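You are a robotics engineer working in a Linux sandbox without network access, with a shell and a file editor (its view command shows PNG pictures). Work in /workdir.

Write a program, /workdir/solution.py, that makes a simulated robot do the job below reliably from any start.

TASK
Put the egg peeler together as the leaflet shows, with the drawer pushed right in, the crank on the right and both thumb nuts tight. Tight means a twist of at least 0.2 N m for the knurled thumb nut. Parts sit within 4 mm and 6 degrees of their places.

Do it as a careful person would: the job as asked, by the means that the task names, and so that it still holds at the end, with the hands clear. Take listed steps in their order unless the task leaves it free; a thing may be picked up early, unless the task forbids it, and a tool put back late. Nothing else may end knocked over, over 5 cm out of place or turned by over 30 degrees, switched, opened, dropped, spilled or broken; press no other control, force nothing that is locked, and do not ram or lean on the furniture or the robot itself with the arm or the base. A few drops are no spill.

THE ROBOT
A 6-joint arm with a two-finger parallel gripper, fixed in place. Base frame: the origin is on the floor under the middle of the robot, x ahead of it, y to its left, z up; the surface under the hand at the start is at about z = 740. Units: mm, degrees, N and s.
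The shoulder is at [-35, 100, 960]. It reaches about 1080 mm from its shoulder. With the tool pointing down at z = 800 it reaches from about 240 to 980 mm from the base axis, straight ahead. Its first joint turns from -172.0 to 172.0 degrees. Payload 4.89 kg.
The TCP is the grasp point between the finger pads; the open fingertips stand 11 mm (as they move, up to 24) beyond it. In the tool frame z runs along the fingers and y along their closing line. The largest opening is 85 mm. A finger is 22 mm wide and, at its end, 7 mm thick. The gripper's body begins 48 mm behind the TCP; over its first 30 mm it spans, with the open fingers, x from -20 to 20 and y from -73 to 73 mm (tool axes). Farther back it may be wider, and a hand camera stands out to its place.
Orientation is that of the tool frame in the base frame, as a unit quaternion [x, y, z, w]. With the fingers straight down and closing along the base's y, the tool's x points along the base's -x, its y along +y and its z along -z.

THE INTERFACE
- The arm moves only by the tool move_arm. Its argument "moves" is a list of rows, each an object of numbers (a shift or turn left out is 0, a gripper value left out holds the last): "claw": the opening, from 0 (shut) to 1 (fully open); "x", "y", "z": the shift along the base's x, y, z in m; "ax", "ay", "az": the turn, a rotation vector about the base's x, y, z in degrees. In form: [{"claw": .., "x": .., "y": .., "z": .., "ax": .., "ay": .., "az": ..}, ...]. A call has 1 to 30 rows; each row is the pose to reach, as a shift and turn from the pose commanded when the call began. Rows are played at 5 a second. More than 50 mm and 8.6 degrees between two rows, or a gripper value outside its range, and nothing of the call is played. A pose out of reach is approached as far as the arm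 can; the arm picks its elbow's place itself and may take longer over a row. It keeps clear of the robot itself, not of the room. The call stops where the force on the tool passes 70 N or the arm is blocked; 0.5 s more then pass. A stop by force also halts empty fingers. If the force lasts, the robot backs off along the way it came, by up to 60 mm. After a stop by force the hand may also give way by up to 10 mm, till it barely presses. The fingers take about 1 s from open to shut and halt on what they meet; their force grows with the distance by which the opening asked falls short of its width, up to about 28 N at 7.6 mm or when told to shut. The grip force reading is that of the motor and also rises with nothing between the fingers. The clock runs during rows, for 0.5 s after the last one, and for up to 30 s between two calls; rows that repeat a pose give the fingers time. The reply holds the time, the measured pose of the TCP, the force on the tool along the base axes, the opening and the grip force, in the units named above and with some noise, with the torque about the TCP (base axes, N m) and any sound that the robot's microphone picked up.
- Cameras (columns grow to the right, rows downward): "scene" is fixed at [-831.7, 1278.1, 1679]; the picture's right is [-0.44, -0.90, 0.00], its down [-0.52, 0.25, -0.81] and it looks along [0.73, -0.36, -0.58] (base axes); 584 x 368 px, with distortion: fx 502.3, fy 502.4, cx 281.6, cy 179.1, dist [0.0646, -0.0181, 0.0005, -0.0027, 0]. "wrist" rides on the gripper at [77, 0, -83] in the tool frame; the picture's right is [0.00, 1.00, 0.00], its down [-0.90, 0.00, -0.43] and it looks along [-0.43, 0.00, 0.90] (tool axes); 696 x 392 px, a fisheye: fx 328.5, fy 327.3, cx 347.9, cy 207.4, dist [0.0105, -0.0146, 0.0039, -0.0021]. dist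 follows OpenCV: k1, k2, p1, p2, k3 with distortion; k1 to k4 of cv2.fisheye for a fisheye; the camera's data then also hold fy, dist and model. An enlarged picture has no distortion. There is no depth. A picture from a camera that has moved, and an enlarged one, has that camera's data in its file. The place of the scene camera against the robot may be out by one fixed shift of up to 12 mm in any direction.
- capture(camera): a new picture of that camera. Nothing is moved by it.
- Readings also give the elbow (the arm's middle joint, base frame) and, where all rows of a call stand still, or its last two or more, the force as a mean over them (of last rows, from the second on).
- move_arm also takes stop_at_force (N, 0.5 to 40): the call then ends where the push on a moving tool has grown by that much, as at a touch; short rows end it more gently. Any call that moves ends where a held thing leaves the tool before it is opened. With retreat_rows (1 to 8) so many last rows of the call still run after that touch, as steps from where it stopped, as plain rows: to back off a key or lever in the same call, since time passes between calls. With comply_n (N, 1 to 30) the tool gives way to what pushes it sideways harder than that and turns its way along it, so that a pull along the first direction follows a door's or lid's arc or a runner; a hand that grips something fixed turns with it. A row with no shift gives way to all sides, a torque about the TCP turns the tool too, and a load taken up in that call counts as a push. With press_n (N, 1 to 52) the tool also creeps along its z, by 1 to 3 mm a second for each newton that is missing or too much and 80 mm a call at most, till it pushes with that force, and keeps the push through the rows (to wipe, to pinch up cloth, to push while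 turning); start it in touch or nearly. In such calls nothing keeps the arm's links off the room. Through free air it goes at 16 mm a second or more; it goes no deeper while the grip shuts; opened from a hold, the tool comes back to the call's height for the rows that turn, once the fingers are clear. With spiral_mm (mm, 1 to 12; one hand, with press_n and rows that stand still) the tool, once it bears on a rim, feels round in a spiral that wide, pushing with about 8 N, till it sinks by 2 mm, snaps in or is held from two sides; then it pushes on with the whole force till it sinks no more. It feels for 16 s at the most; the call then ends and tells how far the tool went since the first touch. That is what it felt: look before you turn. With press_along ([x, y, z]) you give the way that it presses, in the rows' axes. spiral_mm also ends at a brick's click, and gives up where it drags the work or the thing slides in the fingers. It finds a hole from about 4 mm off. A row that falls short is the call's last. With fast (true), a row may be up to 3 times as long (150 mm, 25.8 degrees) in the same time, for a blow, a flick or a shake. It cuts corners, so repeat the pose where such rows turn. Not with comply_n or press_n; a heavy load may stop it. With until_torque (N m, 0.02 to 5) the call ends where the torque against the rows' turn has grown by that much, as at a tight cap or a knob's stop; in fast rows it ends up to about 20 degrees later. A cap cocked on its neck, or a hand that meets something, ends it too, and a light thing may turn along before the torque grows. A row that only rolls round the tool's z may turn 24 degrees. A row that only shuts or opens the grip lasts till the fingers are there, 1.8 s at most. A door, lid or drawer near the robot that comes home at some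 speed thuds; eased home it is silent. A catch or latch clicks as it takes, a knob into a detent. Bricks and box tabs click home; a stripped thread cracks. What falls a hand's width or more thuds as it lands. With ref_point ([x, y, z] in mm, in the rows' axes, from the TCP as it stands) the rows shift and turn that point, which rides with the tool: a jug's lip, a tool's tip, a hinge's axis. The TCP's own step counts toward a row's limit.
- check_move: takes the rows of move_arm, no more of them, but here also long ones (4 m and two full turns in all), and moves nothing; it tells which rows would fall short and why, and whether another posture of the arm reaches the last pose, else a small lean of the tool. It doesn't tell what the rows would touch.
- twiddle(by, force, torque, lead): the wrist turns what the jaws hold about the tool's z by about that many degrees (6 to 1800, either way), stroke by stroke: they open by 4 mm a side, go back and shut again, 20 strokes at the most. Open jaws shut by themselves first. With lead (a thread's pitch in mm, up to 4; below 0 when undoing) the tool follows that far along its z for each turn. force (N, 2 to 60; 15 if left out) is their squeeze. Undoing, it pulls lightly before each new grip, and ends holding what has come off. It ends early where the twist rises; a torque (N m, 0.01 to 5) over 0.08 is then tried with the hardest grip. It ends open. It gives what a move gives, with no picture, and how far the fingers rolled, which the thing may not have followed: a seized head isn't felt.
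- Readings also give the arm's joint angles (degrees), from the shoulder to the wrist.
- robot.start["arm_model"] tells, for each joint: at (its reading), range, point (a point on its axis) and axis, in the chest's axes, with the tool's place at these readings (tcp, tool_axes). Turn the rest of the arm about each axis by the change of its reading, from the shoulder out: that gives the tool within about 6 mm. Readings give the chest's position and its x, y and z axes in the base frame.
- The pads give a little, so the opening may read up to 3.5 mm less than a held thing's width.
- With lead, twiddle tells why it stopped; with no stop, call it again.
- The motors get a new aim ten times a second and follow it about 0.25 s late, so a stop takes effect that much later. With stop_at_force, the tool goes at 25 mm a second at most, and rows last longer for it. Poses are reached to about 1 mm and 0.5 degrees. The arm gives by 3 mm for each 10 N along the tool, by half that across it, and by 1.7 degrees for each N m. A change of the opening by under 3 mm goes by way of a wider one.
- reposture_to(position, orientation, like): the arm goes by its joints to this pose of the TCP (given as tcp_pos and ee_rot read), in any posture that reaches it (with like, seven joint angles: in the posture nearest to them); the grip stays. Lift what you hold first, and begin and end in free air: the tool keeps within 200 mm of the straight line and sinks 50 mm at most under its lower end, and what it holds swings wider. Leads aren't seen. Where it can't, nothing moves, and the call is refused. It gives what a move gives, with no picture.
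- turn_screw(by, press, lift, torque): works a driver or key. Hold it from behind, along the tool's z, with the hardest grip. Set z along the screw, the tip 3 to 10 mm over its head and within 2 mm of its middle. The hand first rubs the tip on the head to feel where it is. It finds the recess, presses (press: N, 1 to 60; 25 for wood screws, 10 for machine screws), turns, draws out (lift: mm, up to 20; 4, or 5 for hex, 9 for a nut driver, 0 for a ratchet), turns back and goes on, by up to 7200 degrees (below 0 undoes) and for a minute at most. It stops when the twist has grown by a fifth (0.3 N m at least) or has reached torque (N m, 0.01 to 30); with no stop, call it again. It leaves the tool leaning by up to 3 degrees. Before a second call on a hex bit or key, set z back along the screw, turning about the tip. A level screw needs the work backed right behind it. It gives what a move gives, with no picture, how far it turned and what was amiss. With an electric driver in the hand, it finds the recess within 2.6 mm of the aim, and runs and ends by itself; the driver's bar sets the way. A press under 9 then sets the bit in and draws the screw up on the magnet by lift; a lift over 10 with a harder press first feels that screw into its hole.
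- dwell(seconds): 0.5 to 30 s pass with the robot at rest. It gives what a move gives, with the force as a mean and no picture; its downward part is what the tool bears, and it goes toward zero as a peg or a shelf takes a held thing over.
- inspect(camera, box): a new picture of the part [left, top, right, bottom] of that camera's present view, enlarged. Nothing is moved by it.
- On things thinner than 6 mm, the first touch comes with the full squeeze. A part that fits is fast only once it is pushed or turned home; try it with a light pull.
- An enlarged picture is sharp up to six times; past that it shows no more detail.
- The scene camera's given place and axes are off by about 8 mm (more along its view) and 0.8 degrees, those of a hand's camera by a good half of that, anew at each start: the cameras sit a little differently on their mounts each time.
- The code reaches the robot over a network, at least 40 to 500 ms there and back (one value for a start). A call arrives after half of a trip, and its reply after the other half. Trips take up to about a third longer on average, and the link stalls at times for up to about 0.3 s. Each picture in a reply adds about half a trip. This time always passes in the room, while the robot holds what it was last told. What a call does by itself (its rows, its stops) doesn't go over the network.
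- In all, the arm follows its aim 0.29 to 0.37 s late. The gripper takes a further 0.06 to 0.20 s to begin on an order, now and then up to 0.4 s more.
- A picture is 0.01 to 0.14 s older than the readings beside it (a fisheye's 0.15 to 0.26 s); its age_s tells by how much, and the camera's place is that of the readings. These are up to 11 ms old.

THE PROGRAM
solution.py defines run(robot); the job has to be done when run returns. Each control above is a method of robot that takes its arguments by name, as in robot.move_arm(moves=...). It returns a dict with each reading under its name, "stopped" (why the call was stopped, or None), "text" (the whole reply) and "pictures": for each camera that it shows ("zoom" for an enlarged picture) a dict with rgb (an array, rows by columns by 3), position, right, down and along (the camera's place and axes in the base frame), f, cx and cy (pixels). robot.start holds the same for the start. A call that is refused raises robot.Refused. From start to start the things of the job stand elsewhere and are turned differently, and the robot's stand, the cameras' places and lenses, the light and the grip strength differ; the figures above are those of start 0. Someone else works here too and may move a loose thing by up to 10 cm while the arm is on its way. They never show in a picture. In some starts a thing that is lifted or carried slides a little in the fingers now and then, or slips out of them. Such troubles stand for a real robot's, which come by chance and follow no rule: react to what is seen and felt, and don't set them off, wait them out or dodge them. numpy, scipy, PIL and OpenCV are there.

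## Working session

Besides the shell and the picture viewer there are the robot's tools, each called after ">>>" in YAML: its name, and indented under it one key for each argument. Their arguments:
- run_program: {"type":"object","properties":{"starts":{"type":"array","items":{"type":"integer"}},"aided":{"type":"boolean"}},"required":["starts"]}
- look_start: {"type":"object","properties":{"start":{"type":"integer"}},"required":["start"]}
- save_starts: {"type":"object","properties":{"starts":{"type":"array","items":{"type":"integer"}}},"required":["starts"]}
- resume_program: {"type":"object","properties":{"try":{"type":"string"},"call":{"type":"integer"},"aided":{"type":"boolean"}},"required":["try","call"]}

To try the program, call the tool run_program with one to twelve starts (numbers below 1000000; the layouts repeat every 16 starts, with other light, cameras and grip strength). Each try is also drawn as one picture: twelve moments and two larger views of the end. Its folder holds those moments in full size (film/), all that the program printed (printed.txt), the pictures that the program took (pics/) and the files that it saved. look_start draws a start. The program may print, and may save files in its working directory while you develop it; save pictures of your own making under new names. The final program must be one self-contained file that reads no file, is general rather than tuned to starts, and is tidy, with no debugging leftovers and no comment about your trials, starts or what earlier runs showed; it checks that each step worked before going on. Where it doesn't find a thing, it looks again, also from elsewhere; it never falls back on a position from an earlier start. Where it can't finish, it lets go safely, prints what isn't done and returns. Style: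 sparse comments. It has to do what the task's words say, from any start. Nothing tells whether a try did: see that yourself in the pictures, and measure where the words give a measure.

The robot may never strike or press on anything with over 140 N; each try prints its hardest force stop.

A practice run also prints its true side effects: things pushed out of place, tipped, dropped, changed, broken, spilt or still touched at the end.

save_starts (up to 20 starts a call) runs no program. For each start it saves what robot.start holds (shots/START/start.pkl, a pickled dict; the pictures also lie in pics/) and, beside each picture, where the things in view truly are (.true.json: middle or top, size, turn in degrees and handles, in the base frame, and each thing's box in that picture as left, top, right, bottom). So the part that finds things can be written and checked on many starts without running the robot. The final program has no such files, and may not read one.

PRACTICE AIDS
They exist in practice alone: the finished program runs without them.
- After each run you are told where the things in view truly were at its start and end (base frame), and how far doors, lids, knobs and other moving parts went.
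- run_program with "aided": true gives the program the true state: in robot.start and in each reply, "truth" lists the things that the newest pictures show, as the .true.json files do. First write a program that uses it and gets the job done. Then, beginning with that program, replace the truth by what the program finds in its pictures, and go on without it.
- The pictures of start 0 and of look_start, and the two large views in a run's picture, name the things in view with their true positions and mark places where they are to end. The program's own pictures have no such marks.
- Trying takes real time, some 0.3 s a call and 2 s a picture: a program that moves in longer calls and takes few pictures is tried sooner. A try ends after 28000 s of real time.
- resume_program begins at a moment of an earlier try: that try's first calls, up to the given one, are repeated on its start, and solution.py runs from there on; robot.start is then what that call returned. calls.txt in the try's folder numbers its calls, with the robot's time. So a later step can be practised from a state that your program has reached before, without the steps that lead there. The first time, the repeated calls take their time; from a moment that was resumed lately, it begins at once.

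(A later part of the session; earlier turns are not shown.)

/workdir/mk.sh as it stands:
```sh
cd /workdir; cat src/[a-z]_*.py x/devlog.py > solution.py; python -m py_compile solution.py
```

View /workdir/v/a.png

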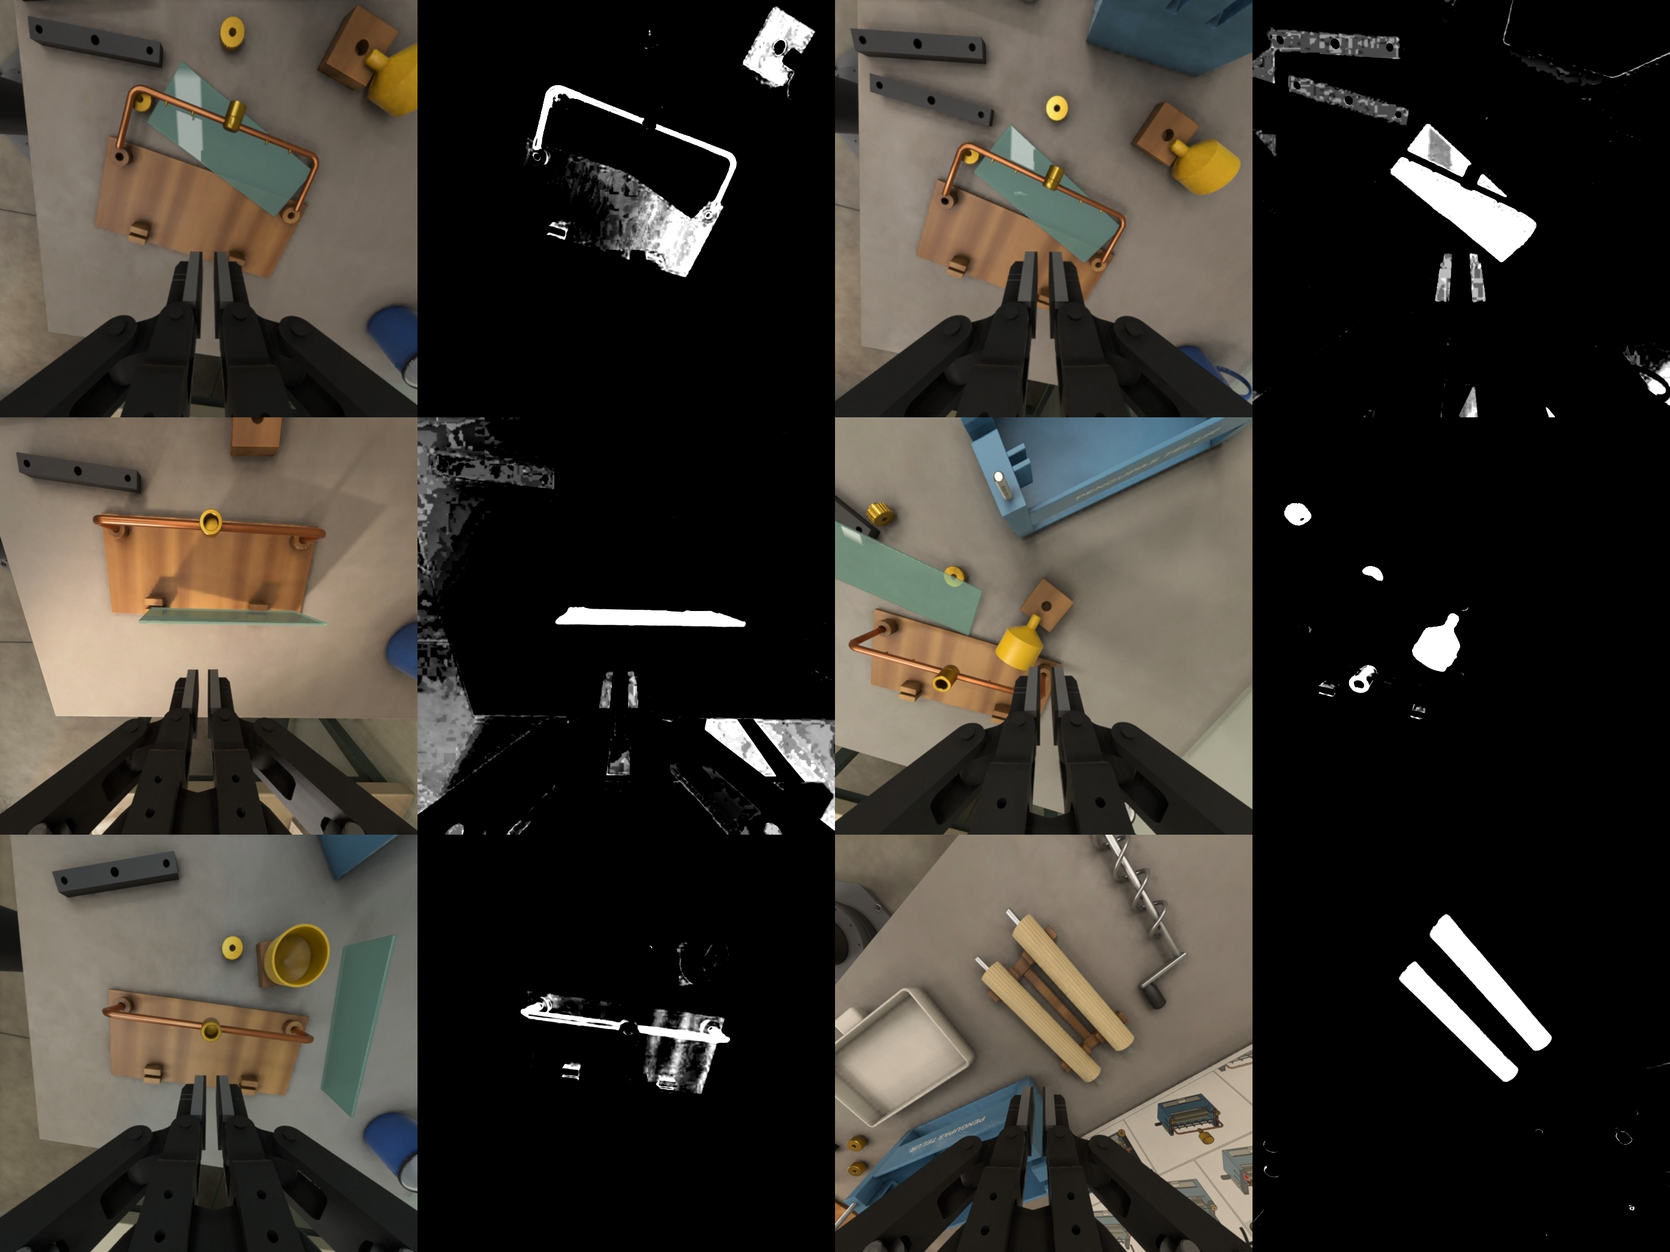

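```bash
cd /workdir; sh mk.sh; wc -l src/*.py; cat src/a_base.py src/b_shapes.py
```

```text
   95 src/a_base.py
  226 src/b_shapes.py
  169 src/c_vision.py
  271 src/d_find.py
  192 src/e_arm.py
  183 src/f_bench.py
  111 src/g_grips.py
  112 src/h_plan.py
  182 src/i_hand.py
  240 src/j_job.py
 1781 total
"""Puts the egg peeler together in the leaflet's order, guided by the hand camera and by touch.

Lengths are in mm and angles in degrees. Poses are 4 x 4 matrices. The frame's own axes are
x to the right, y to the back and z up.
"""
import heapq
import itertools

import cv2
import numpy as np
from scipy import fft, ndimage
from scipy.spatial.transform import Rotation

X, Y, Z = np.eye(3)


class Trouble(Exception):
    """A step did not work."""


def pose(x=0.0, y=0.0, z=0.0, yaw=0.0, pitch=0.0, roll=0.0):
    T = np.eye(4)
    T[:3, :3] = Rotation.from_euler('ZYX', [yaw, pitch, roll], degrees=True).as_matrix()
    T[:3, 3] = x, y, z
    return T


def twist(d):
    T = np.eye(4)
    T[:3, :3] = Rotation.from_rotvec(d[3:6], degrees=True).as_matrix()
    T[:3, 3] = d[:3]
    return T


def untwist(T):
    return np.r_[T[:3, 3], Rotation.from_matrix(T[:3, :3]).as_rotvec(degrees=True)]


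def inv(T):
    return np.linalg.inv(T)


def apply(T, points):
    return np.asarray(points, float) @ T[:3, :3].T + T[:3, 3]


def raised(T, dz):
    return pose(z=dz) @ T


def norm(v):
    return np.linalg.norm(v, axis=-1)


def unit(v):
    return v / (norm(v)[..., None] + 1e-12)


def wrap(angle):
    return (angle + 180.0) % 360.0 - 180.0


def bearing(v):
    return float(np.degrees(np.arctan2(v[1], v[0])))


def heading(T):
    return bearing(T[:, 0])


def direction(angle):
    return np.array([np.cos(np.radians(angle)), np.sin(np.radians(angle)), 0.0])


def lean(T):
    return float(np.degrees(np.arccos(np.clip(abs(T[2, 2]), 0, 1))))


FINGERS_DOWN = np.diag([-1.0, 1.0, -1.0, 1.0])


def tool(point, yaw, pitch=0.0, roll=0.0):
    """Fingers down, the camera looking toward yaw; a pitch swings the fingertips that way."""
    return pose(*point, yaw, -pitch, roll) @ FINGERS_DOWN


def tool_angles(T):
    yaw, pitch, roll = Rotation.from_matrix((T @ FINGERS_DOWN)[:3, :3]).as_euler('ZYX', degrees=True)
    return np.array([yaw, -pitch, roll])


def tip_length(gap):
    """How far the fingertips stand beyond the TCP at this opening."""
    return float(np.interp(gap, [0, 17, 34, 51, 68, 85], [23.9, 24.4, 23.3, 20.8, 17.2, 11.1]))


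# ---------------------------------------------------------------- shapes

class Shape:
    """Edges that show in a picture, and the solids that hide them. Edges added while by_hue is set ignore shading."""

    def __init__(self, name, step=4.0):
        self.name, self.step, self.by_hue, self.hues = name, step, False, np.zeros(0, bool)
        self.points, self.tangents, self.radii = np.zeros((0, 3)), np.zeros((0, 3)), np.zeros(0)
        self.boxes, self.rods = [], []

    def curve(self, points, tangents, radius=0.0):
        self.points = np.vstack([self.points, points])
        self.tangents = np.vstack([self.tangents, unit(np.broadcast_to(tangents, np.shape(points)))])
        self.radii = np.r_[self.radii, np.full(len(points), radius)]
        self.hues = np.r_[self.hues, np.full(len(points), self.by_hue)]

    def line(self, a, b, radius=0.0, step=None):
        a, b = np.array(a, float), np.array(b, float)
        n = max(1, int(round(norm(b - a) / (step or self.step))))
        self.curve(a + np.outer((np.arange(n) + 0.5) / n, b - a), b - a, radius)

    def path(self, corners, step=None):
        for a, b in zip(corners, corners[1:]):
            self.line(a, b, step=step)

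    def ring(self, centre, radius, axes=(X, Y), span=(0, 360), tube=0.0, step=1.5):
        n = max(2, int(radius * np.radians(span[1] - span[0]) / step))
        t = np.radians(span[0] + (np.arange(n) + 0.5) / n * (span[1] - span[0]))[:, None]
        u, v = axes
        self.curve(centre + radius * (np.cos(t) * u + np.sin(t) * v), np.cos(t) * v - np.sin(t) * u, tube)

    def solid(self, x, y, z):
        self.boxes.append(np.sort(np.array([x, y, z], float), axis=1).T)

    def block(self, x, y, z, step=None):
        self.solid(x, y, z)
        for a, b in itertools.combinations(itertools.product(x, y, z), 2):
            if np.count_nonzero(np.subtract(a, b)) == 1:
                self.line(a, b, step=step)

    def rod(self, a, b, radius, step=None):
        self.rods.append((np.array(a, float), np.array(b, float), radius))
        self.line(a, b, radius, step)

    def hides(self, points, eye, skin=0.35):
        ray = eye - points
        ray[np.abs(ray) < 1e-9] = 1e-9
        hidden = np.zeros(len(points), bool)
        for low, high in self.boxes:
            t0, t1 = (low + skin - points) / ray, (high - skin - points) / ray
            hidden |= np.minimum(t0, t1).max(1).clip(0) < np.maximum(t0, t1).min(1).clip(None, 1)
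        for a, b, radius in self.rods:
            axis, length = unit(b - a), norm(b - a)
            h, dh = (points - a) @ axis, ray @ axis + 1e-9
            p, d = points - a - np.outer(h, axis), ray - np.outer(dh, axis)
            dd, pd = (d * d).sum(1) + 1e-9, (p * d).sum(1)
            root = np.sqrt((pd ** 2 - dd * ((p * p).sum(1) - (radius - skin) ** 2)).clip(0))
            t0, t1 = (skin - h) / dh, (length - skin - h) / dh
            first = np.maximum((-pd - root) / dd, np.minimum(t0, t1)).clip(0)
            hidden |= first < np.minimum((-pd + root) / dd, np.maximum(t0, t1)).clip(None, 1)
        return hidden

    def outline(self, eye):
        """The edge points seen from eye, with their tangents; a tube gives its two flanks."""
        tube = self.radii > 0
        centres, along, radius = self.points[tube], self.tangents[tube], self.radii[tube, None]
        toward = eye - centres
        toward -= along * (toward * along).sum(1, keepdims=True)
        sine = (radius / (norm(toward)[:, None] + 1e-9)).clip(0, 1)
        near = centres + radius * sine * unit(toward)
        side = radius * np.sqrt(1 - sine ** 2) * np.cross(along, unit(toward))
        points = np.vstack([self.points[~tube], near + side, near - side])
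        tangents = np.vstack([self.tangents[~tube], along, along])
        seen = ~self.hides(points, eye) & (np.abs((tangents * unit(eye - points)).sum(1)) < 0.96)
        return points[seen], tangents[seen], np.r_[self.hues[~tube], self.hues[tube], self.hues[tube]][seen]


WALL_TOP, WALL_IN, WALL_OUT, HALF_DEPTH, FLOOR = 125.0, 103.0, 120.9, 64.9, 8.0
FRONT_TOP, BACK_TOP, PANEL_IN, OPENING_TOP = 98.0, 100.0, 61.2, 48.3
POST_X, POST_Y, STUD_TOP, PIN_TOP = 112.0, 55.0, 155.0, 145.0
ROLLER_Y, ROLLER_SLOT, SPIRAL_Y, SPIRAL_SLOT, SLOT_HALF = 16.5, 81.4, 39.0, 108.2, 4.6
GUARD_Y, GUARD_SEAT, CRANK = -40.0, 96.4, 45.0


def frame_shape():
    s = Shape('frame', step=5.0)
    profile, teeth, start = [(-HALF_DEPTH, 0), (-HALF_DEPTH, WALL_TOP)], [], -HALF_DEPTH
    for y, bottom in ((-ROLLER_Y, ROLLER_SLOT), (ROLLER_Y, ROLLER_SLOT), (SPIRAL_Y, SPIRAL_SLOT)):
        a, b = y - SLOT_HALF, y + SLOT_HALF
        profile += [(a - 2, WALL_TOP), (a, WALL_TOP - 3), (a, bottom), (b, bottom), (b, WALL_TOP - 3),
                    (b + 2, WALL_TOP)]
        teeth += [((start, a), WALL_TOP - 1), ((a - 1, b + 1), bottom)]
        start = b
    profile += [(HALF_DEPTH, WALL_TOP), (HALF_DEPTH, 0)]
    teeth.append(((start, HALF_DEPTH), WALL_TOP - 1))
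    for side in (-1, 1):
        inner, outer, x = side * WALL_IN, side * WALL_OUT, side * POST_X
        s.path([(inner, y, z or BACK_TOP) for y, z in profile], step=3)
        s.path([(outer, y, z) for y, z in profile], step=3)
        for y, z in profile[1:-1]:
            if z != WALL_TOP - 3:
                s.line((inner, y, z), (outer, y, z), step=3)
        for span, top in teeth:
            s.solid((inner, outer), span, (0, top))
        for rib in (-1, 1):
            s.block((inner, side * 91), (GUARD_Y + rib * 2.6, GUARD_Y + rib * 5.4), (GUARD_SEAT - 3.4, WALL_TOP))
        s.rod((x, -POST_Y, WALL_TOP), (x, -POST_Y, STUD_TOP - 1), 2.9, 2)
        s.ring(np.array([x, -POST_Y, STUD_TOP]), 2.1)
        s.rod((x, POST_Y, WALL_TOP), (x, POST_Y, PIN_TOP - 4), 3.0, 2)
    for y, z in ((-HALF_DEPTH, OPENING_TOP), (-HALF_DEPTH, FRONT_TOP), (-PANEL_IN, FRONT_TOP),
                 (PANEL_IN, BACK_TOP), (HALF_DEPTH, BACK_TOP)):
        s.line((-WALL_IN, y, z), (WALL_IN, y, z))
    span = (-WALL_IN, WALL_IN)
    s.solid(span, (-HALF_DEPTH, -PANEL_IN), (OPENING_TOP, FRONT_TOP))
    s.solid(span, (PANEL_IN, HALF_DEPTH), (0, BACK_TOP))
    s.solid(span, (-HALF_DEPTH, HALF_DEPTH), (0, FLOOR))
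    return s


def drawer_shape():
    s, rim = Shape('shell drawer', step=5.0), 33.6
    for inset in (0.0, 2.5):
        for a, b in itertools.product((-1, 1), repeat=2):
            start = bearing((a, b)) - 45
            s.ring(np.array([92 * a, 53 * b, rim]), 8 - inset, span=(start, start + 90), step=3)
        for a in (-1, 1):
            s.line((-92, a * (61 - inset), rim), (92, a * (61 - inset), rim))
            s.line((a * (100 - inset), -53, rim), (a * (100 - inset), 53, rim))
    for a in (-1, 1):
        s.solid((-96, 96), (a * 58.5, a * 61), (0, rim))
        s.solid((a * 97.5, a * 100), (-57, 57), (0, rim))
    for z in (16, 26):
        for a, b in (((-18, -62), (-18, -80)), ((18, -62), (18, -80)), ((-17, -81), (17, -81))):
            s.line((*a, z), (*b, z), 2, 1.5)
    s.solid((-19.6, 19.6), (-82.6, -60), (14.4, 27.6))
    s.solid((-97, 97), (-58, 58), (0, 2.5))
    return s


def roller_shape():
    s = Shape('rubber roller')
    for side in (-1, 1):
        s.rod((side * 98, 0, 0), (side * 118, 0, 0), 4.0, 2.5)
    s.by_hue = True
    s.rod((-98, 0, 0), (98, 0, 0), 15.0, 3)
    for side in (-1, 1):
        s.ring(side * 98 * X, 15.0, (Y, Z))
    return s


def spiral_shape():
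    """The shaft lies along x with the crank at +x; the crank's arm points along -y."""
    s = Shape('feed spiral')
    s.rod((-118.5, 0, 0), (124.5, 0, 0), 3.5, 3)
    s.ring(-118.5 * X, 3.5, (Y, Z))
    x, rate, radius = np.arange(-91, 92, 1.5), 2 * np.pi / 37.2, 13.4
    t = x * rate + 1.62
    s.curve(np.c_[x, radius * np.cos(t), radius * np.sin(t)],
            np.c_[np.ones_like(x), -radius * rate * np.sin(t), radius * rate * np.cos(t)], 1.65)
    s.block((124.5, 128), (-51.5, 6.5), (-6.5, 6.5), 3)
    s.rod((138, -CRANK, 0), (164, -CRANK, 0), 8.7, 1.5)
    return s


def bar_shape():
    s = Shape('bearing bar', step=3.0)
    s.block((-65, 65), (-9, 9), (0, 16))
    for x, radius in ((-POST_Y, 3.6), (0, 4.4), (POST_Y, 3.6)):
        s.ring(np.array([x, 0, 16]), radius, step=1)
    return s


def nut_shape():
    s = Shape('thumb nut')
    s.rod((0, 0, 4), (0, 0, 14.5), 12.3, 1)
    s.ring(14.7 * Z, 12.3)
    s.ring(14.7 * Z, 3.5, step=1)
    return s


def guard_shape():
    s = Shape('splash guard')
    s.block((-100, 100), (-1.8, 1.8), (0, 75), 4)
    for x in (-100, 100):
        s.line((x, -1, 75), (x, 1, 75), step=0.25)
    return s


def pipe_shape():
    s = Shape('spray pipe')
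    for side in (-1, 1):
        s.rod((side * POST_X, 0, 0), (side * POST_X, 0, 56), 3.85, 2.5)
        s.rod((side * 11, 0, 68.3), (side * 100, 0, 68.3), 3.85)
        s.ring(np.array([side * 99.7, 0, 56]), 12.3, (side * X, Z), (0, 90), 3.85)
    s.rod((0, 0, 63), (0, 0, 89), 9.6, 2)
    s.ring(89 * Z, 9.6)
    s.ring(89 * Z, 6.6, step=1)
    return s


def funnel_shape():
    s = Shape('water funnel')
    s.rod((0, 0, 33), (0, 0, 66), 26.3, 2)
    s.rod((0, 0, 0), (0, 0, 18), 5, 2)
    s.ring(66 * Z, 26.9, step=2.5)
    s.ring(66 * Z, 24.8, step=5)
    s.ring(33 * Z, 26.3, step=2.5)
    return s


def hand_shape(gap):
    s, tip = Shape('hand'), tip_length(gap)
    for side in (-1, 1):
        y = side * gap / 2
        s.solid((-12, 12), (y - side, y + side * 8), (tip - 40, tip + 1))
        s.solid((-9, 9), (y, y + side * 15), (tip - 50, tip - 5))
        s.solid((-16, 16), (y - side * 2, y + side * 30), (tip - 60, tip - 36))
        s.solid((-21, 21), (side * min(gap / 2, 14), side * 75), (-90, tip - 55))
        s.solid((-21, 21), (0, side * 75), (-90, -46))
    return s


FRAME, DRAWER, ROLLER, SPIRAL = frame_shape(), drawer_shape(), roller_shape(), spiral_shape()
BAR, NUT, GUARD, PIPE, FUNNEL = bar_shape(), nut_shape(), guard_shape(), pipe_shape(), funnel_shape()
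```

```bash
cd /workdir; cat src/c_vision.py src/d_find.py
```

```text
# ---------------------------------------------------------------- fitting shapes to pictures

CAMERA = np.array([[0, -0.9025, -0.4308, 77], [1, 0, 0, 0], [0, -0.4308, 0.9025, -83], [0, 0, 0, 1]])


class View:
    """A picture with its camera; mount is the error of the camera's seat, in its own axes."""

    def __init__(self, picture, hand=None, gap=85.0, mount=np.eye(4)):
        self.rgb, self.hand, self.gap = np.asarray(picture['rgb']), hand, gap
        self.given = np.eye(4)
        axes = np.array([picture['right'], picture['down'], picture['along']], float).T
        self.given[:3, :3], self.given[:3, 3] = Rotation.from_matrix(axes).as_matrix(), picture['position']
        self.focal = np.array([picture['f'], picture.get('fy', picture['f'])], float)
        self.centre = np.array([picture['cx'], picture['cy']], float)
        self.model, self.dist = picture.get('model'), picture.get('dist')
        self.T = self.given @ mount
        self.tones = np.log(cv2.GaussianBlur(self.rgb.astype(np.float32), (0, 0), 0.9) + 25)

    @property
    def eye(self):
        return self.T[:3, 3]

    def pixels(self, v):
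        k = self.dist
        if self.model == 'fisheye':
            r = norm(v[..., :2]) + 1e-9
            t = np.arctan2(r, v[..., 2]).clip(0, 1.3)
            xy = v[..., :2] * (t * np.polyval([*k[3::-1], 1], t * t) / r)[..., None]
        else:
            xy = v[..., :2] / v[..., 2:].clip(1e-3)
            if self.model:
                xy = xy * np.polyval([k[1], k[0], 1], (xy * xy).sum(-1).clip(0, 1.5))[..., None]
        return xy * self.focal + self.centre

    def project(self, points):
        return self.pixels(apply(inv(self.T), points))

    def rays(self, uv):
        bent, k = (np.asarray(uv, float) - self.centre) / self.focal, self.dist
        size = r = norm(bent) + 1e-9
        if self.model:
            for _ in range(5):
                r = size / np.polyval([*k[3::-1], 1] if self.model == 'fisheye' else [k[1], k[0], 1], r * r)
        t = r if self.model == 'fisheye' else np.arctan(r)
        return np.concatenate([bent * (np.sin(t) / size)[..., None], np.cos(t)[..., None]], -1) @ self.T[:3, :3].T

    def on_level(self, uv, z):
        rays = self.rays(uv)
        return self.eye + rays * ((z - self.eye[2]) / np.minimum(rays[..., 2], -0.02))[..., None]

    def inside(self, uv, margin=3.0):
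        height, width = self.rgb.shape[:2]
        ok = (uv > margin).all(-1) & (uv[..., 0] < width - 1 - margin) & (uv[..., 1] < height - 1 - margin)
        return ok & (norm((uv - self.centre) / self.focal) < 1.0) if self.model == 'fisheye' else ok

    def hidden(self, points, others=()):
        hidden = np.zeros(len(points), bool)
        hand = [] if self.hand is None else [(hand_shape(self.gap), self.hand)]
        for shape, T in [*others, *hand]:
            hidden |= shape.hides(apply(inv(T), points), apply(inv(T), self.eye))
        return hidden


def sample(image, uv):
    uv = uv.astype(np.float32)
    return cv2.remap(image, uv[..., 0], uv[..., 1], cv2.INTER_LINEAR, borderMode=cv2.BORDER_REPLICATE)


class Probes:
    """Edge strength across each visible edge point of a shape, and how the point moves with the pose."""

    def __init__(self, shape, T, view, reach, others=(), thin=1):
        points, tangents, hues = (a[::thin] for a in shape.outline(apply(inv(T), view.eye)))
        world = apply(T, points)
        keep = view.inside(view.project(world)) & ~view.hidden(world, others)
        points, tangents, hues = points[keep], tangents[keep], hues[keep]
        self.count = len(points)
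        if not self.count:
            return
        M = inv(view.T) @ T
        local = apply(M, points)
        self.uv = view.pixels(local)
        along = unit(view.pixels(local + 0.1 * tangents @ M[:3, :3].T) - self.uv)
        self.across = along[:, ::-1] * [1, -1]
        slope = np.stack([((view.pixels(local + 0.01 * e) - self.uv) * self.across).sum(1) * 100
                          for e in (X, Y, Z)], 1)
        self.scale = norm(slope)
        own = slope @ M[:3, :3]
        self.by_pose = np.c_[own, np.radians(np.cross(points, own))]
        self.by_mount = -np.c_[slope, np.radians(np.cross(local, slope))]
        self.half = int(np.clip(reach * np.median(self.scale), 4, 150))
        steps = np.arange(-self.half - 1, self.half + 2)[None, :, None]
        line = self.uv[:, None] + steps * self.across[:, None]
        strips = np.array([sample(view.tones, line + k * along[:, None]) for k in (-1.5, 0, 1.5)])
        strips[:, hues] = 2.5 * (strips[:, hues] - 0.9 * strips[:, hues].mean(-1, keepdims=True))
        a, b, c = strips
        mean = (a + b + c) / 3
        self.slope = norm(mean[:, 2:] - mean[:, :-2]) / 2
        clean = (self.slope - 0.5 * norm(c - a)[:, 1:-1] / 3).clip(0) * view.inside(line[:, 1:-1], 1)
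        self.strength = clean ** 2 / (clean ** 2 + 0.022 ** 2)

    def offsets(self, spread):
        """The nearest good edge to each point, in pixels, and its weight."""
        g = self.slope
        peak = (g[:, 1:-1] >= g[:, :-2]) & (g[:, 1:-1] > g[:, 2:])
        steps = np.arange(1 - self.half, self.half)
        merit = peak * self.strength[:, 1:-1] * g[:, 1:-1] ** 0.3 / (1 + (steps / spread[:, None]) ** 2)
        rows, best = np.arange(self.count), merit.argmax(1)
        left, mid, right = (g[rows, best + k] for k in range(3))
        fine = (0.5 * (left - right) / (left - 2 * mid + right - 1e-9)).clip(-0.5, 0.5)
        return steps[best] + fine, self.strength[rows, best + 1] * peak[rows, best]


class Fit:
    def __init__(self, T, support=0.0, count=0, sigma=np.full(6, np.inf), mount=None):
        self.T, self.support, self.count, self.sigma, self.mount = T, support, count, sigma, mount


def scan(shape, T, views, spans, steps, others=()):
    """The pose on a grid about T at which most edge points meet an edge."""
    grid = np.array(list(itertools.product(*(np.arange(-int(s / h), int(s / h) + 1) * h
                                             for s, h in zip(spans, steps)))), np.float32)
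    lever = np.radians(norm(shape.points).max())
    reach, blur = norm(spans[:3]) + lever * norm(spans[3:]), 0.4 * max(steps[:3])
    total = np.zeros(len(grid))
    for view in views:
        p = Probes(shape, T, view, reach, others, max(1, len(shape.points) // 250))
        if p.count:
            width = max(1, int(round(blur * np.median(p.scale))))
            peaks = p.strength * (p.slope >= ndimage.maximum_filter1d(p.slope, 3, axis=1))
            soft = ndimage.gaussian_filter1d(ndimage.maximum_filter1d(peaks, 2 * width + 1, axis=1), width, axis=1)
            soft = np.pad(soft - 0.5 * ndimage.uniform_filter1d(soft, 12 * width + 1, axis=1), ((0, 0), (1, 1)))
            at = np.rint(grid @ p.by_pose.T.astype(np.float32) + p.half + 1).astype(np.int32).clip(0, 2 * p.half + 2)
            total += soft[np.arange(p.count), at].sum(1)
    total -= 1e-3 * norm(grid)
    return T @ twist(grid[total.argmax()].astype(float))


def refine(shape, T, views, freedom, others=(), spreads=(2.0, 1.2, 0.7, 0.4, 0.3, 0.3), mount=None):
    """Least squares on the edges. freedom holds each axis's prior spread; a given mount is fitted too."""
    weight = 1 / np.maximum(np.r_[freedom, [8] * 3, [1] * 3], 1e-3) ** 2
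    size, start, fit = 6 if mount is None else 12, T, Fit(T)
    for spread in spreads:
        rows, errors, weights, hits = [], [], [], []
        for view in views:
            p = Probes(shape, T, view, 3 * spread, others)
            if p.count:
                wide = np.maximum(spread * p.scale, 0.7)
                offset, good = p.offsets(wide)
                rows.append(np.c_[p.by_pose, p.by_mount][:, :size])
                errors.append(offset)
                weights.append(good / (1 + (offset / wide) ** 2) ** 2 / (4 * wide ** 2))
                hits.append(good * (np.abs(offset) < np.maximum(0.6 * p.scale, 1.0)))
        if not rows:
            return Fit(T)
        J, e, w, hit = map(np.concatenate, (rows, errors, weights, hits))
        drift = np.r_[untwist(inv(start) @ T), np.zeros(6) if mount is None else untwist(mount)]
        H = J.T @ (J * w[:, None]) + np.diag(weight[:size])
        d = np.linalg.solve(H, J.T @ (w * e) - (weight * drift)[:size])
        T = T @ twist(d)
        if mount is not None:
            mount = mount @ twist(d[6:])
            for view in views:
                view.T = view.given @ mount
        fit = Fit(T, float(hit.mean()), len(hit), np.sqrt(np.diag(np.linalg.inv(H))), mount)
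    return fit


# ---------------------------------------------------------------- finding things on the table

class Grid:
    def __init__(self, points, margin, cell):
        points = np.asarray(points)[..., :2].reshape(-1, 2)
        self.cell, self.low = cell, points.min(0) - margin
        self.size = np.ceil((points.max(0) + margin - self.low) / cell).astype(int)
        self.xy = self.low + cell * np.stack(np.indices(self.size), -1)

    def level(self, z):
        return np.dstack([self.xy, np.full(self.size, z)])

    def index(self, points):
        i = np.rint((np.asarray(points)[..., :2] - self.low) / self.cell).astype(int).clip(0, self.size - 1)
        return i[..., 0], i[..., 1]

    def hull(self, points):
        mask = np.zeros(self.size, np.uint8)
        cells = np.rint((np.asarray(points)[:, :2] - self.low) / self.cell).astype(np.int32)
        return cv2.fillConvexPoly(mask, cv2.convexHull(cells[:, ::-1].copy()), 1) > 0

    def distance(self, mask):
        return ndimage.distance_transform_edt(~mask) * self.cell


def areas(mask):
    """For each cell of the mask, the size of its connected patch."""
    labels, _ = ndimage.label(mask)
    return np.bincount(labels.ravel())[labels] * mask


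def disc(radius):
    return norm(np.stack(np.indices((2 * radius + 1,) * 2), -1) - radius) <= radius + 0.3


def rectangle(x, y):
    return np.array([(a, b, 0.0) for a, b in itertools.product(x, y)])


def footprint(shape, T, margin=0.0):
    low, high = (shape.points - shape.radii[:, None]).min(0), (shape.points + shape.radii[:, None]).max(0)
    for a, b, _ in shape.rods:
        low, high = np.min([low, a, b], 0), np.max([high, a, b], 0)
    return apply(T, list(itertools.product(*zip(low - margin, high + margin))))


def tints(image):
    return np.dstack([image[..., 0] - image[..., 1], image[..., 2] - image[..., 1], image.mean(2)])


def paint(colours, low, high):
    """How well colours, as redness, blueness and lightness against the table's, lie in a range."""
    outside = np.maximum(np.subtract(low, colours), colours - high).clip(0) / [0.05, 0.07, 0.15]
    return (1 - norm(outside)).clip(0)


BLUE = (-0.5, 0.13, -0.7), (-0.18, 0.33, 0.4)
WHITE = (-0.06, -0.05, 0.17), (0.04, 0.1, 1.0)
CREAM = (0.01, -0.26, 0.0), (0.12, -0.12, 0.8)
DARK = (-0.08, -0.04, -1.6), (0.04, 0.1, -0.25)
BRASS = (-0.02, -1.3, -1.0), (0.28, -0.38, 0.7)
GREEN = (-0.4, -0.2, -0.6), (-0.07, 0.03, 0.4)
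COPPER = (0.22, -0.6, -0.9), (0.6, -0.15, 0.3)
WOOD = (0.12, -0.45, -1.0), (0.4, -0.13, 0.5)
GREY = (-0.035, -0.06, -0.45), (0.06, 0.04, 0.6)


class Kind:
    """A sort of part: the heights and rolls at which it rests, and the level and spots by which it is found."""

    def __init__(self, shape, count, heights, level, colour, spots, period=180, least=0.25, rolls=(0,)):
        self.shape, self.count, self.heights, self.level = shape, count, heights, level
        self.colour, self.spots, self.period, self.least = colour, np.array(spots, float), period, least
        self.rests = [pose(z=np.mean(heights), roll=roll) for roll in rolls]
        self.on_table = pose(z=heights[0], roll=rolls[0])


def spots_along(xs, y, z):
    return [(x, y, z) for x in xs]


def spots_round(radius, z):
    return [radius * direction(a) + z * Z for a in range(0, 360, 45)]


HANDLE_SPOTS = spots_along((-30, -10, 0, 10, 30), -74, 28)
KINDS = {kind.shape: kind for kind in (
    Kind(FUNNEL, 1, (0, 5), 68.5, BRASS, spots_round(20, 66), 0),
    Kind(DRAWER, 1, (0,), 33.6, WHITE, spots_along((-50, 0, 50), -15, 30) + spots_along((-50, 0, 50), 15, 30)),
    Kind(ROLLER, 2, (15, 21.3), 18, CREAM, spots_along(range(-80, 81, 20), 0, 8)),
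    Kind(PIPE, 1, (6,), 74.3, COPPER, spots_along((-90, -60, -30, 30, 60, 90), 0, 68.3)),
    Kind(GUARD, 1, (6,), 81, GREEN, spots_along(range(-80, 81, 20), 0, 55)),
    Kind(BAR, 2, (0,), 16, DARK, spots_along((-40, -27, -14, 14, 27, 40), 0, 14), least=0.4),
    Kind(SPIRAL, 1, (15.5,), 15, DARK, spots_along((144, 151, 158), -CRANK, 0), 360, rolls=(8, 172)),
    Kind(NUT, 2, (0,), 14.7, BRASS, spots_round(8, 14), 0, 0.45))}


class Survey:
    """Whole pictures of the table from several places."""

    def __init__(self, views, table, middle):
        self.views, self.table, self.colours, self.clear = views, table, [], []
        for view in views:
            uv = np.stack(np.indices(view.rgb.shape[:2])[::-1], -1)
            far = view.on_level(uv[::4, ::4], table)
            hand = view.hidden(far.reshape(-1, 3)).reshape(far.shape[:2])
            clear = view.inside(uv) & ~ndimage.binary_dilation(hand).repeat(4, 0).repeat(4, 1)[:len(uv), :uv.shape[1]]
            colours = tints(view.tones)
            seen = clear[::4, ::4]
            near = norm(far - middle)[seen]
            grey = colours[::4, ::4][seen][near <= max(400, np.percentile(near, 15))]
            self.colours.append(colours - np.median(grey, 0))
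            self.clear.append(clear.astype(np.float32))

    def mask(self, points):
        for view, clear in zip(self.views, self.clear):
            uv = view.project(points).clip(-2000, 2000).astype(np.int32)
            cv2.fillConvexPoly(clear, cv2.convexHull(uv), 0)

    def layers(self, points):
        """Each picture's colours at the points, with how well it sees them."""
        for view, colours, clear in zip(self.views, self.colours, self.clear):
            uv = view.project(points)
            yield sample(colours, uv), sample(clear, uv) * (400 / norm(points - view.eye).clip(300)) ** 4

    def share(self, points, colour):
        good, total = 0.0, 0.02
        for colours, weight in self.layers(points):
            good, total = good + weight * paint(colours, *colour), total + weight
        return good / total

    def edges(self, grid, z):
        """Edges that lie on a level, as complex numbers of twice their normal's angle."""
        field, total = 0.0, 0.1
        for colours, weight in self.layers(grid.level(z)):
            gx, gy = np.gradient(colours * [1.3, 0.8, 1.0], axis=(0, 1))
            square = ((gx + 1j * gy) ** 2).sum(2)
            weight = ndimage.minimum_filter(weight, 3)
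            field, total = field + weight * square / (np.abs(square) + 0.04 ** 2), total + weight
        return (field / total).astype(np.complex64)

    def guesses(self, kind, grid, allowed, number):
        """The poses at which the part's outline from above best meets the edges and colours."""
        field = self.edges(grid, self.table + kind.level) * allowed
        height = apply(kind.rests[0], kind.spots)[:, 2].mean()
        colour = self.share(grid.level(self.table + height), kind.colour).astype(np.float32) * allowed
        maps = [np.ascontiguousarray(m) for m in (field.real, field.imag, colour)]
        best, which, poses = np.full(grid.size, -1.0, np.float32), np.zeros(grid.size, int), []
        for rest in kind.rests:
            points, tangents, _ = kind.shape.outline(apply(inv(rest), (1, 1, 3000)))
            level = (np.abs(apply(rest, points)[:, 2] - kind.level) < 15) & (np.abs(tangents @ rest[2, :3]) < 0.6)
            points, tangents = points[level], tangents[level]
            size = norm(points[:, :2]).max()
            half = int(size / grid.cell) + 3
            if not poses:
                shape = [fft.next_fast_len(n + half, True) for n in grid.size]
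                maps = fft.rfft2(maps, shape)
            for yaw in np.arange(0, kind.period or 1e-3, np.degrees(1.4 * grid.cell / size)):
                T, stamp = pose(yaw=yaw) @ rest, np.zeros((3, *shape), np.float32)
                angle = 2 * np.arctan2(*(tangents @ T[1::-1, :3].T).T)
                for layer, where, values in zip(stamp, (points, points, kind.spots),
                                                (-np.cos(angle), -np.sin(angle), 0.3)):
                    np.add.at(layer, tuple(-np.rint(apply(T, where)[:, :2] / grid.cell).astype(int).T),
                              values / len(where))
                score = fft.irfft2((maps * fft.rfft2(stamp)).sum(0), shape)[:grid.size[0], :grid.size[1]]
                which[score > best] = len(poses)
                best = np.maximum(best, score)
                poses.append(T)
        for _ in range(number):
            at = np.unravel_index(best.argmax(), best.shape)
            yield pose(*grid.xy[at], self.table) @ poses[which[at]]
            best[norm(grid.xy - grid.xy[at]) < 18] = -1

    def find(self, kind, grid, allowed, others=(), spare=2):
        """Fits of that sort of part, the likeliest first, each with its merit."""
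        found = []
        for T in self.guesses(kind, grid, allowed, spare + kind.count):
            views = [view for view, clear in zip(self.views, self.clear) if sample(clear, view.project(T[None, None, :3, 3]))]
            views = sorted(views, key=lambda view: norm(view.eye - T[:3, 3]))[:4]
            if kind.shape is DRAWER:
                T = max(T, T @ pose(yaw=180), key=lambda T: self.contrast(apply(T, HANDLE_SPOTS)))
            T = scan(kind.shape, T, views, (15, 4, 3, 0, 0, 2 * bool(kind.period)), (1.5, 1, 3, 1, 1, 1), others)
            T = refine(kind.shape, T, views, (3, 3, 3, 0.1, 0.1, 2), others, (1.5, 1.0)).T
            T[2, 3] = min(np.add(kind.heights, self.table), key=lambda z: abs(T[2, 3] + 1 - z))
            fit = refine(kind.shape, T, views, (3, 3, 0, 0.1, 0.1, 2), others, (1.0, 0.7))
            fit.merit = fit.support * (0.4 + 0.6 * self.share(apply(fit.T, kind.spots)[None], kind.colour).mean())
            found.append(fit)
        return sorted(found, key=lambda fit: -fit.merit)

    def parts(self, wanted, grid, allowed, others=()):
        """The (shape, pose) of the wanted shapes that are seen."""
        found, allowed = [], allowed.copy()
        for shape, kind in KINDS.items():
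            left = wanted.count(shape)
            for fit in self.find(kind, grid, allowed, [*others, *found]) if left else ():
                if left and fit.merit > kind.least and allowed[grid.index(fit.T[:3, 3])]:
                    found.append((shape, fit.T))
                    allowed &= ~grid.hull(footprint(shape, fit.T, 4))
                    left -= 1
        return found

    def bare(self, grid):
        """Where some picture shows a wide stretch of smooth grey table."""
        votes = np.zeros(grid.size)
        for colours, weight in self.layers(grid.level(self.table)):
            gx, gy = np.gradient(colours, axis=(0, 1))
            smooth = (np.hypot(norm(gx), norm(gy)) < 0.045) & (paint(colours, *GREY) > 0.5)
            votes += areas(ndimage.binary_opening(smooth & (weight > 0.1))) * grid.cell ** 2 > 5000
        return votes > 0

    def screened(self, grid, boxes):
        """Where the boxes hide the table from all pictures that reach there."""
        reached, seen = np.zeros((2, *grid.size), bool)
        for view, (_, weight) in zip(self.views, self.layers(grid.level(self.table))):
            height = view.eye[2] - self.table
            shadows = [grid.hull(view.eye + (box - view.eye) * height / (view.eye[2] - box[:, 2:])) for box in boxes]
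            reached |= weight > 0.1
            seen |= (weight > 0.1) & ~np.any(shadows, 0)
        return reached & ~seen

    def contrast(self, points):
        """How much lighter the middle points are than the two outer ones."""
        light, total = 0.0, 1e-3
        for colours, weight in self.layers(points[None]):
            light += weight.min() * (np.median(colours[0, 1:-1, 2]) - colours[0, [0, -1], 2].max())
            total += weight.min()
        return light / total

    def frame(self, grid):
        """The rough place of the largest blue thing, if it has the frame's size; front and back are not told apart."""
        blue = np.min([self.share(grid.level(self.table + z), BLUE) for z in (5, 50, 95)], 0) > 0.45
        sizes = areas(ndimage.binary_opening(blue, iterations=3))
        if sizes.max() * grid.cell ** 2 < 0.5 * 4 * WALL_OUT * HALF_DEPTH:
            return None
        cells = grid.xy[sizes == sizes.max()]
        centre, (a, b), angle = cv2.minAreaRect(cells.astype(np.float32))
        return pose(*centre, self.table, angle + (0 if a > b else 90))


def place_frame(rough, view, reach=24):
    """The frame in one picture, from a rough guess."""
    fits = []
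    for turn in (0, 180):
        T = scan(FRAME, rough @ pose(yaw=turn), [view], (reach, reach, 6, 0, 0, 12), (2.5, 2.5, 6, 1, 1, 1.5))
        fits.append(refine(FRAME, T, [view], (9, 9, 9, 1, 1, 3), spreads=(3, 2, 1.5, 1.0, 0.7, 0.4, 0.3)))
    return max(fits, key=lambda fit: fit.support)


def calibrate(rough, views, wide):
    """The frame's pose and the camera's seat, from pictures that look at the frame from different sides."""
    first = max((place_frame(rough, view) for view in views[:3]), key=lambda fit: fit.support)
    rows, sides, good = [], [], []
    for view in views:
        T = scan(FRAME, first.T, [view], (18, 18, 12, 0, 0, 0), (2, 2, 3, 1, 1, 1))
        fit = refine(FRAME, T, [view], (9, 9, 9, 1, 1, 1), spreads=(2, 1.5, 1.0, 0.7, 0.4, 0.3))
        if fit.support > 0.7 * first.support:
            R, arm = view.given[:3, :3], fit.T[:3, 3] - view.eye
            rows.append(np.c_[np.eye(3), -R, np.radians(np.cross(arm, R.T).T)])
            sides.append(fit.T[:3, 3])
            good.append(view)
    if len(good) < 3:
        return Fit(first.T)
    prior = np.c_[np.zeros((6, 3)), np.diag([0.03] * 3 + [0.5] * 3)]
    d = np.linalg.lstsq(np.vstack([*rows, prior]), np.r_[np.ravel(sides), np.zeros(6)], rcond=None)[0]
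    fit = Fit(pose(*d[:3], heading(first.T)), mount=twist(d[3:]))
    for used in (good, good + wide):
        for view in used:
            view.T = view.given @ fit.mount
        fit = refine(FRAME, fit.T, used, (5, 5, 5, 0.01, 0.01, 2), mount=fit.mount)
    return fit
```

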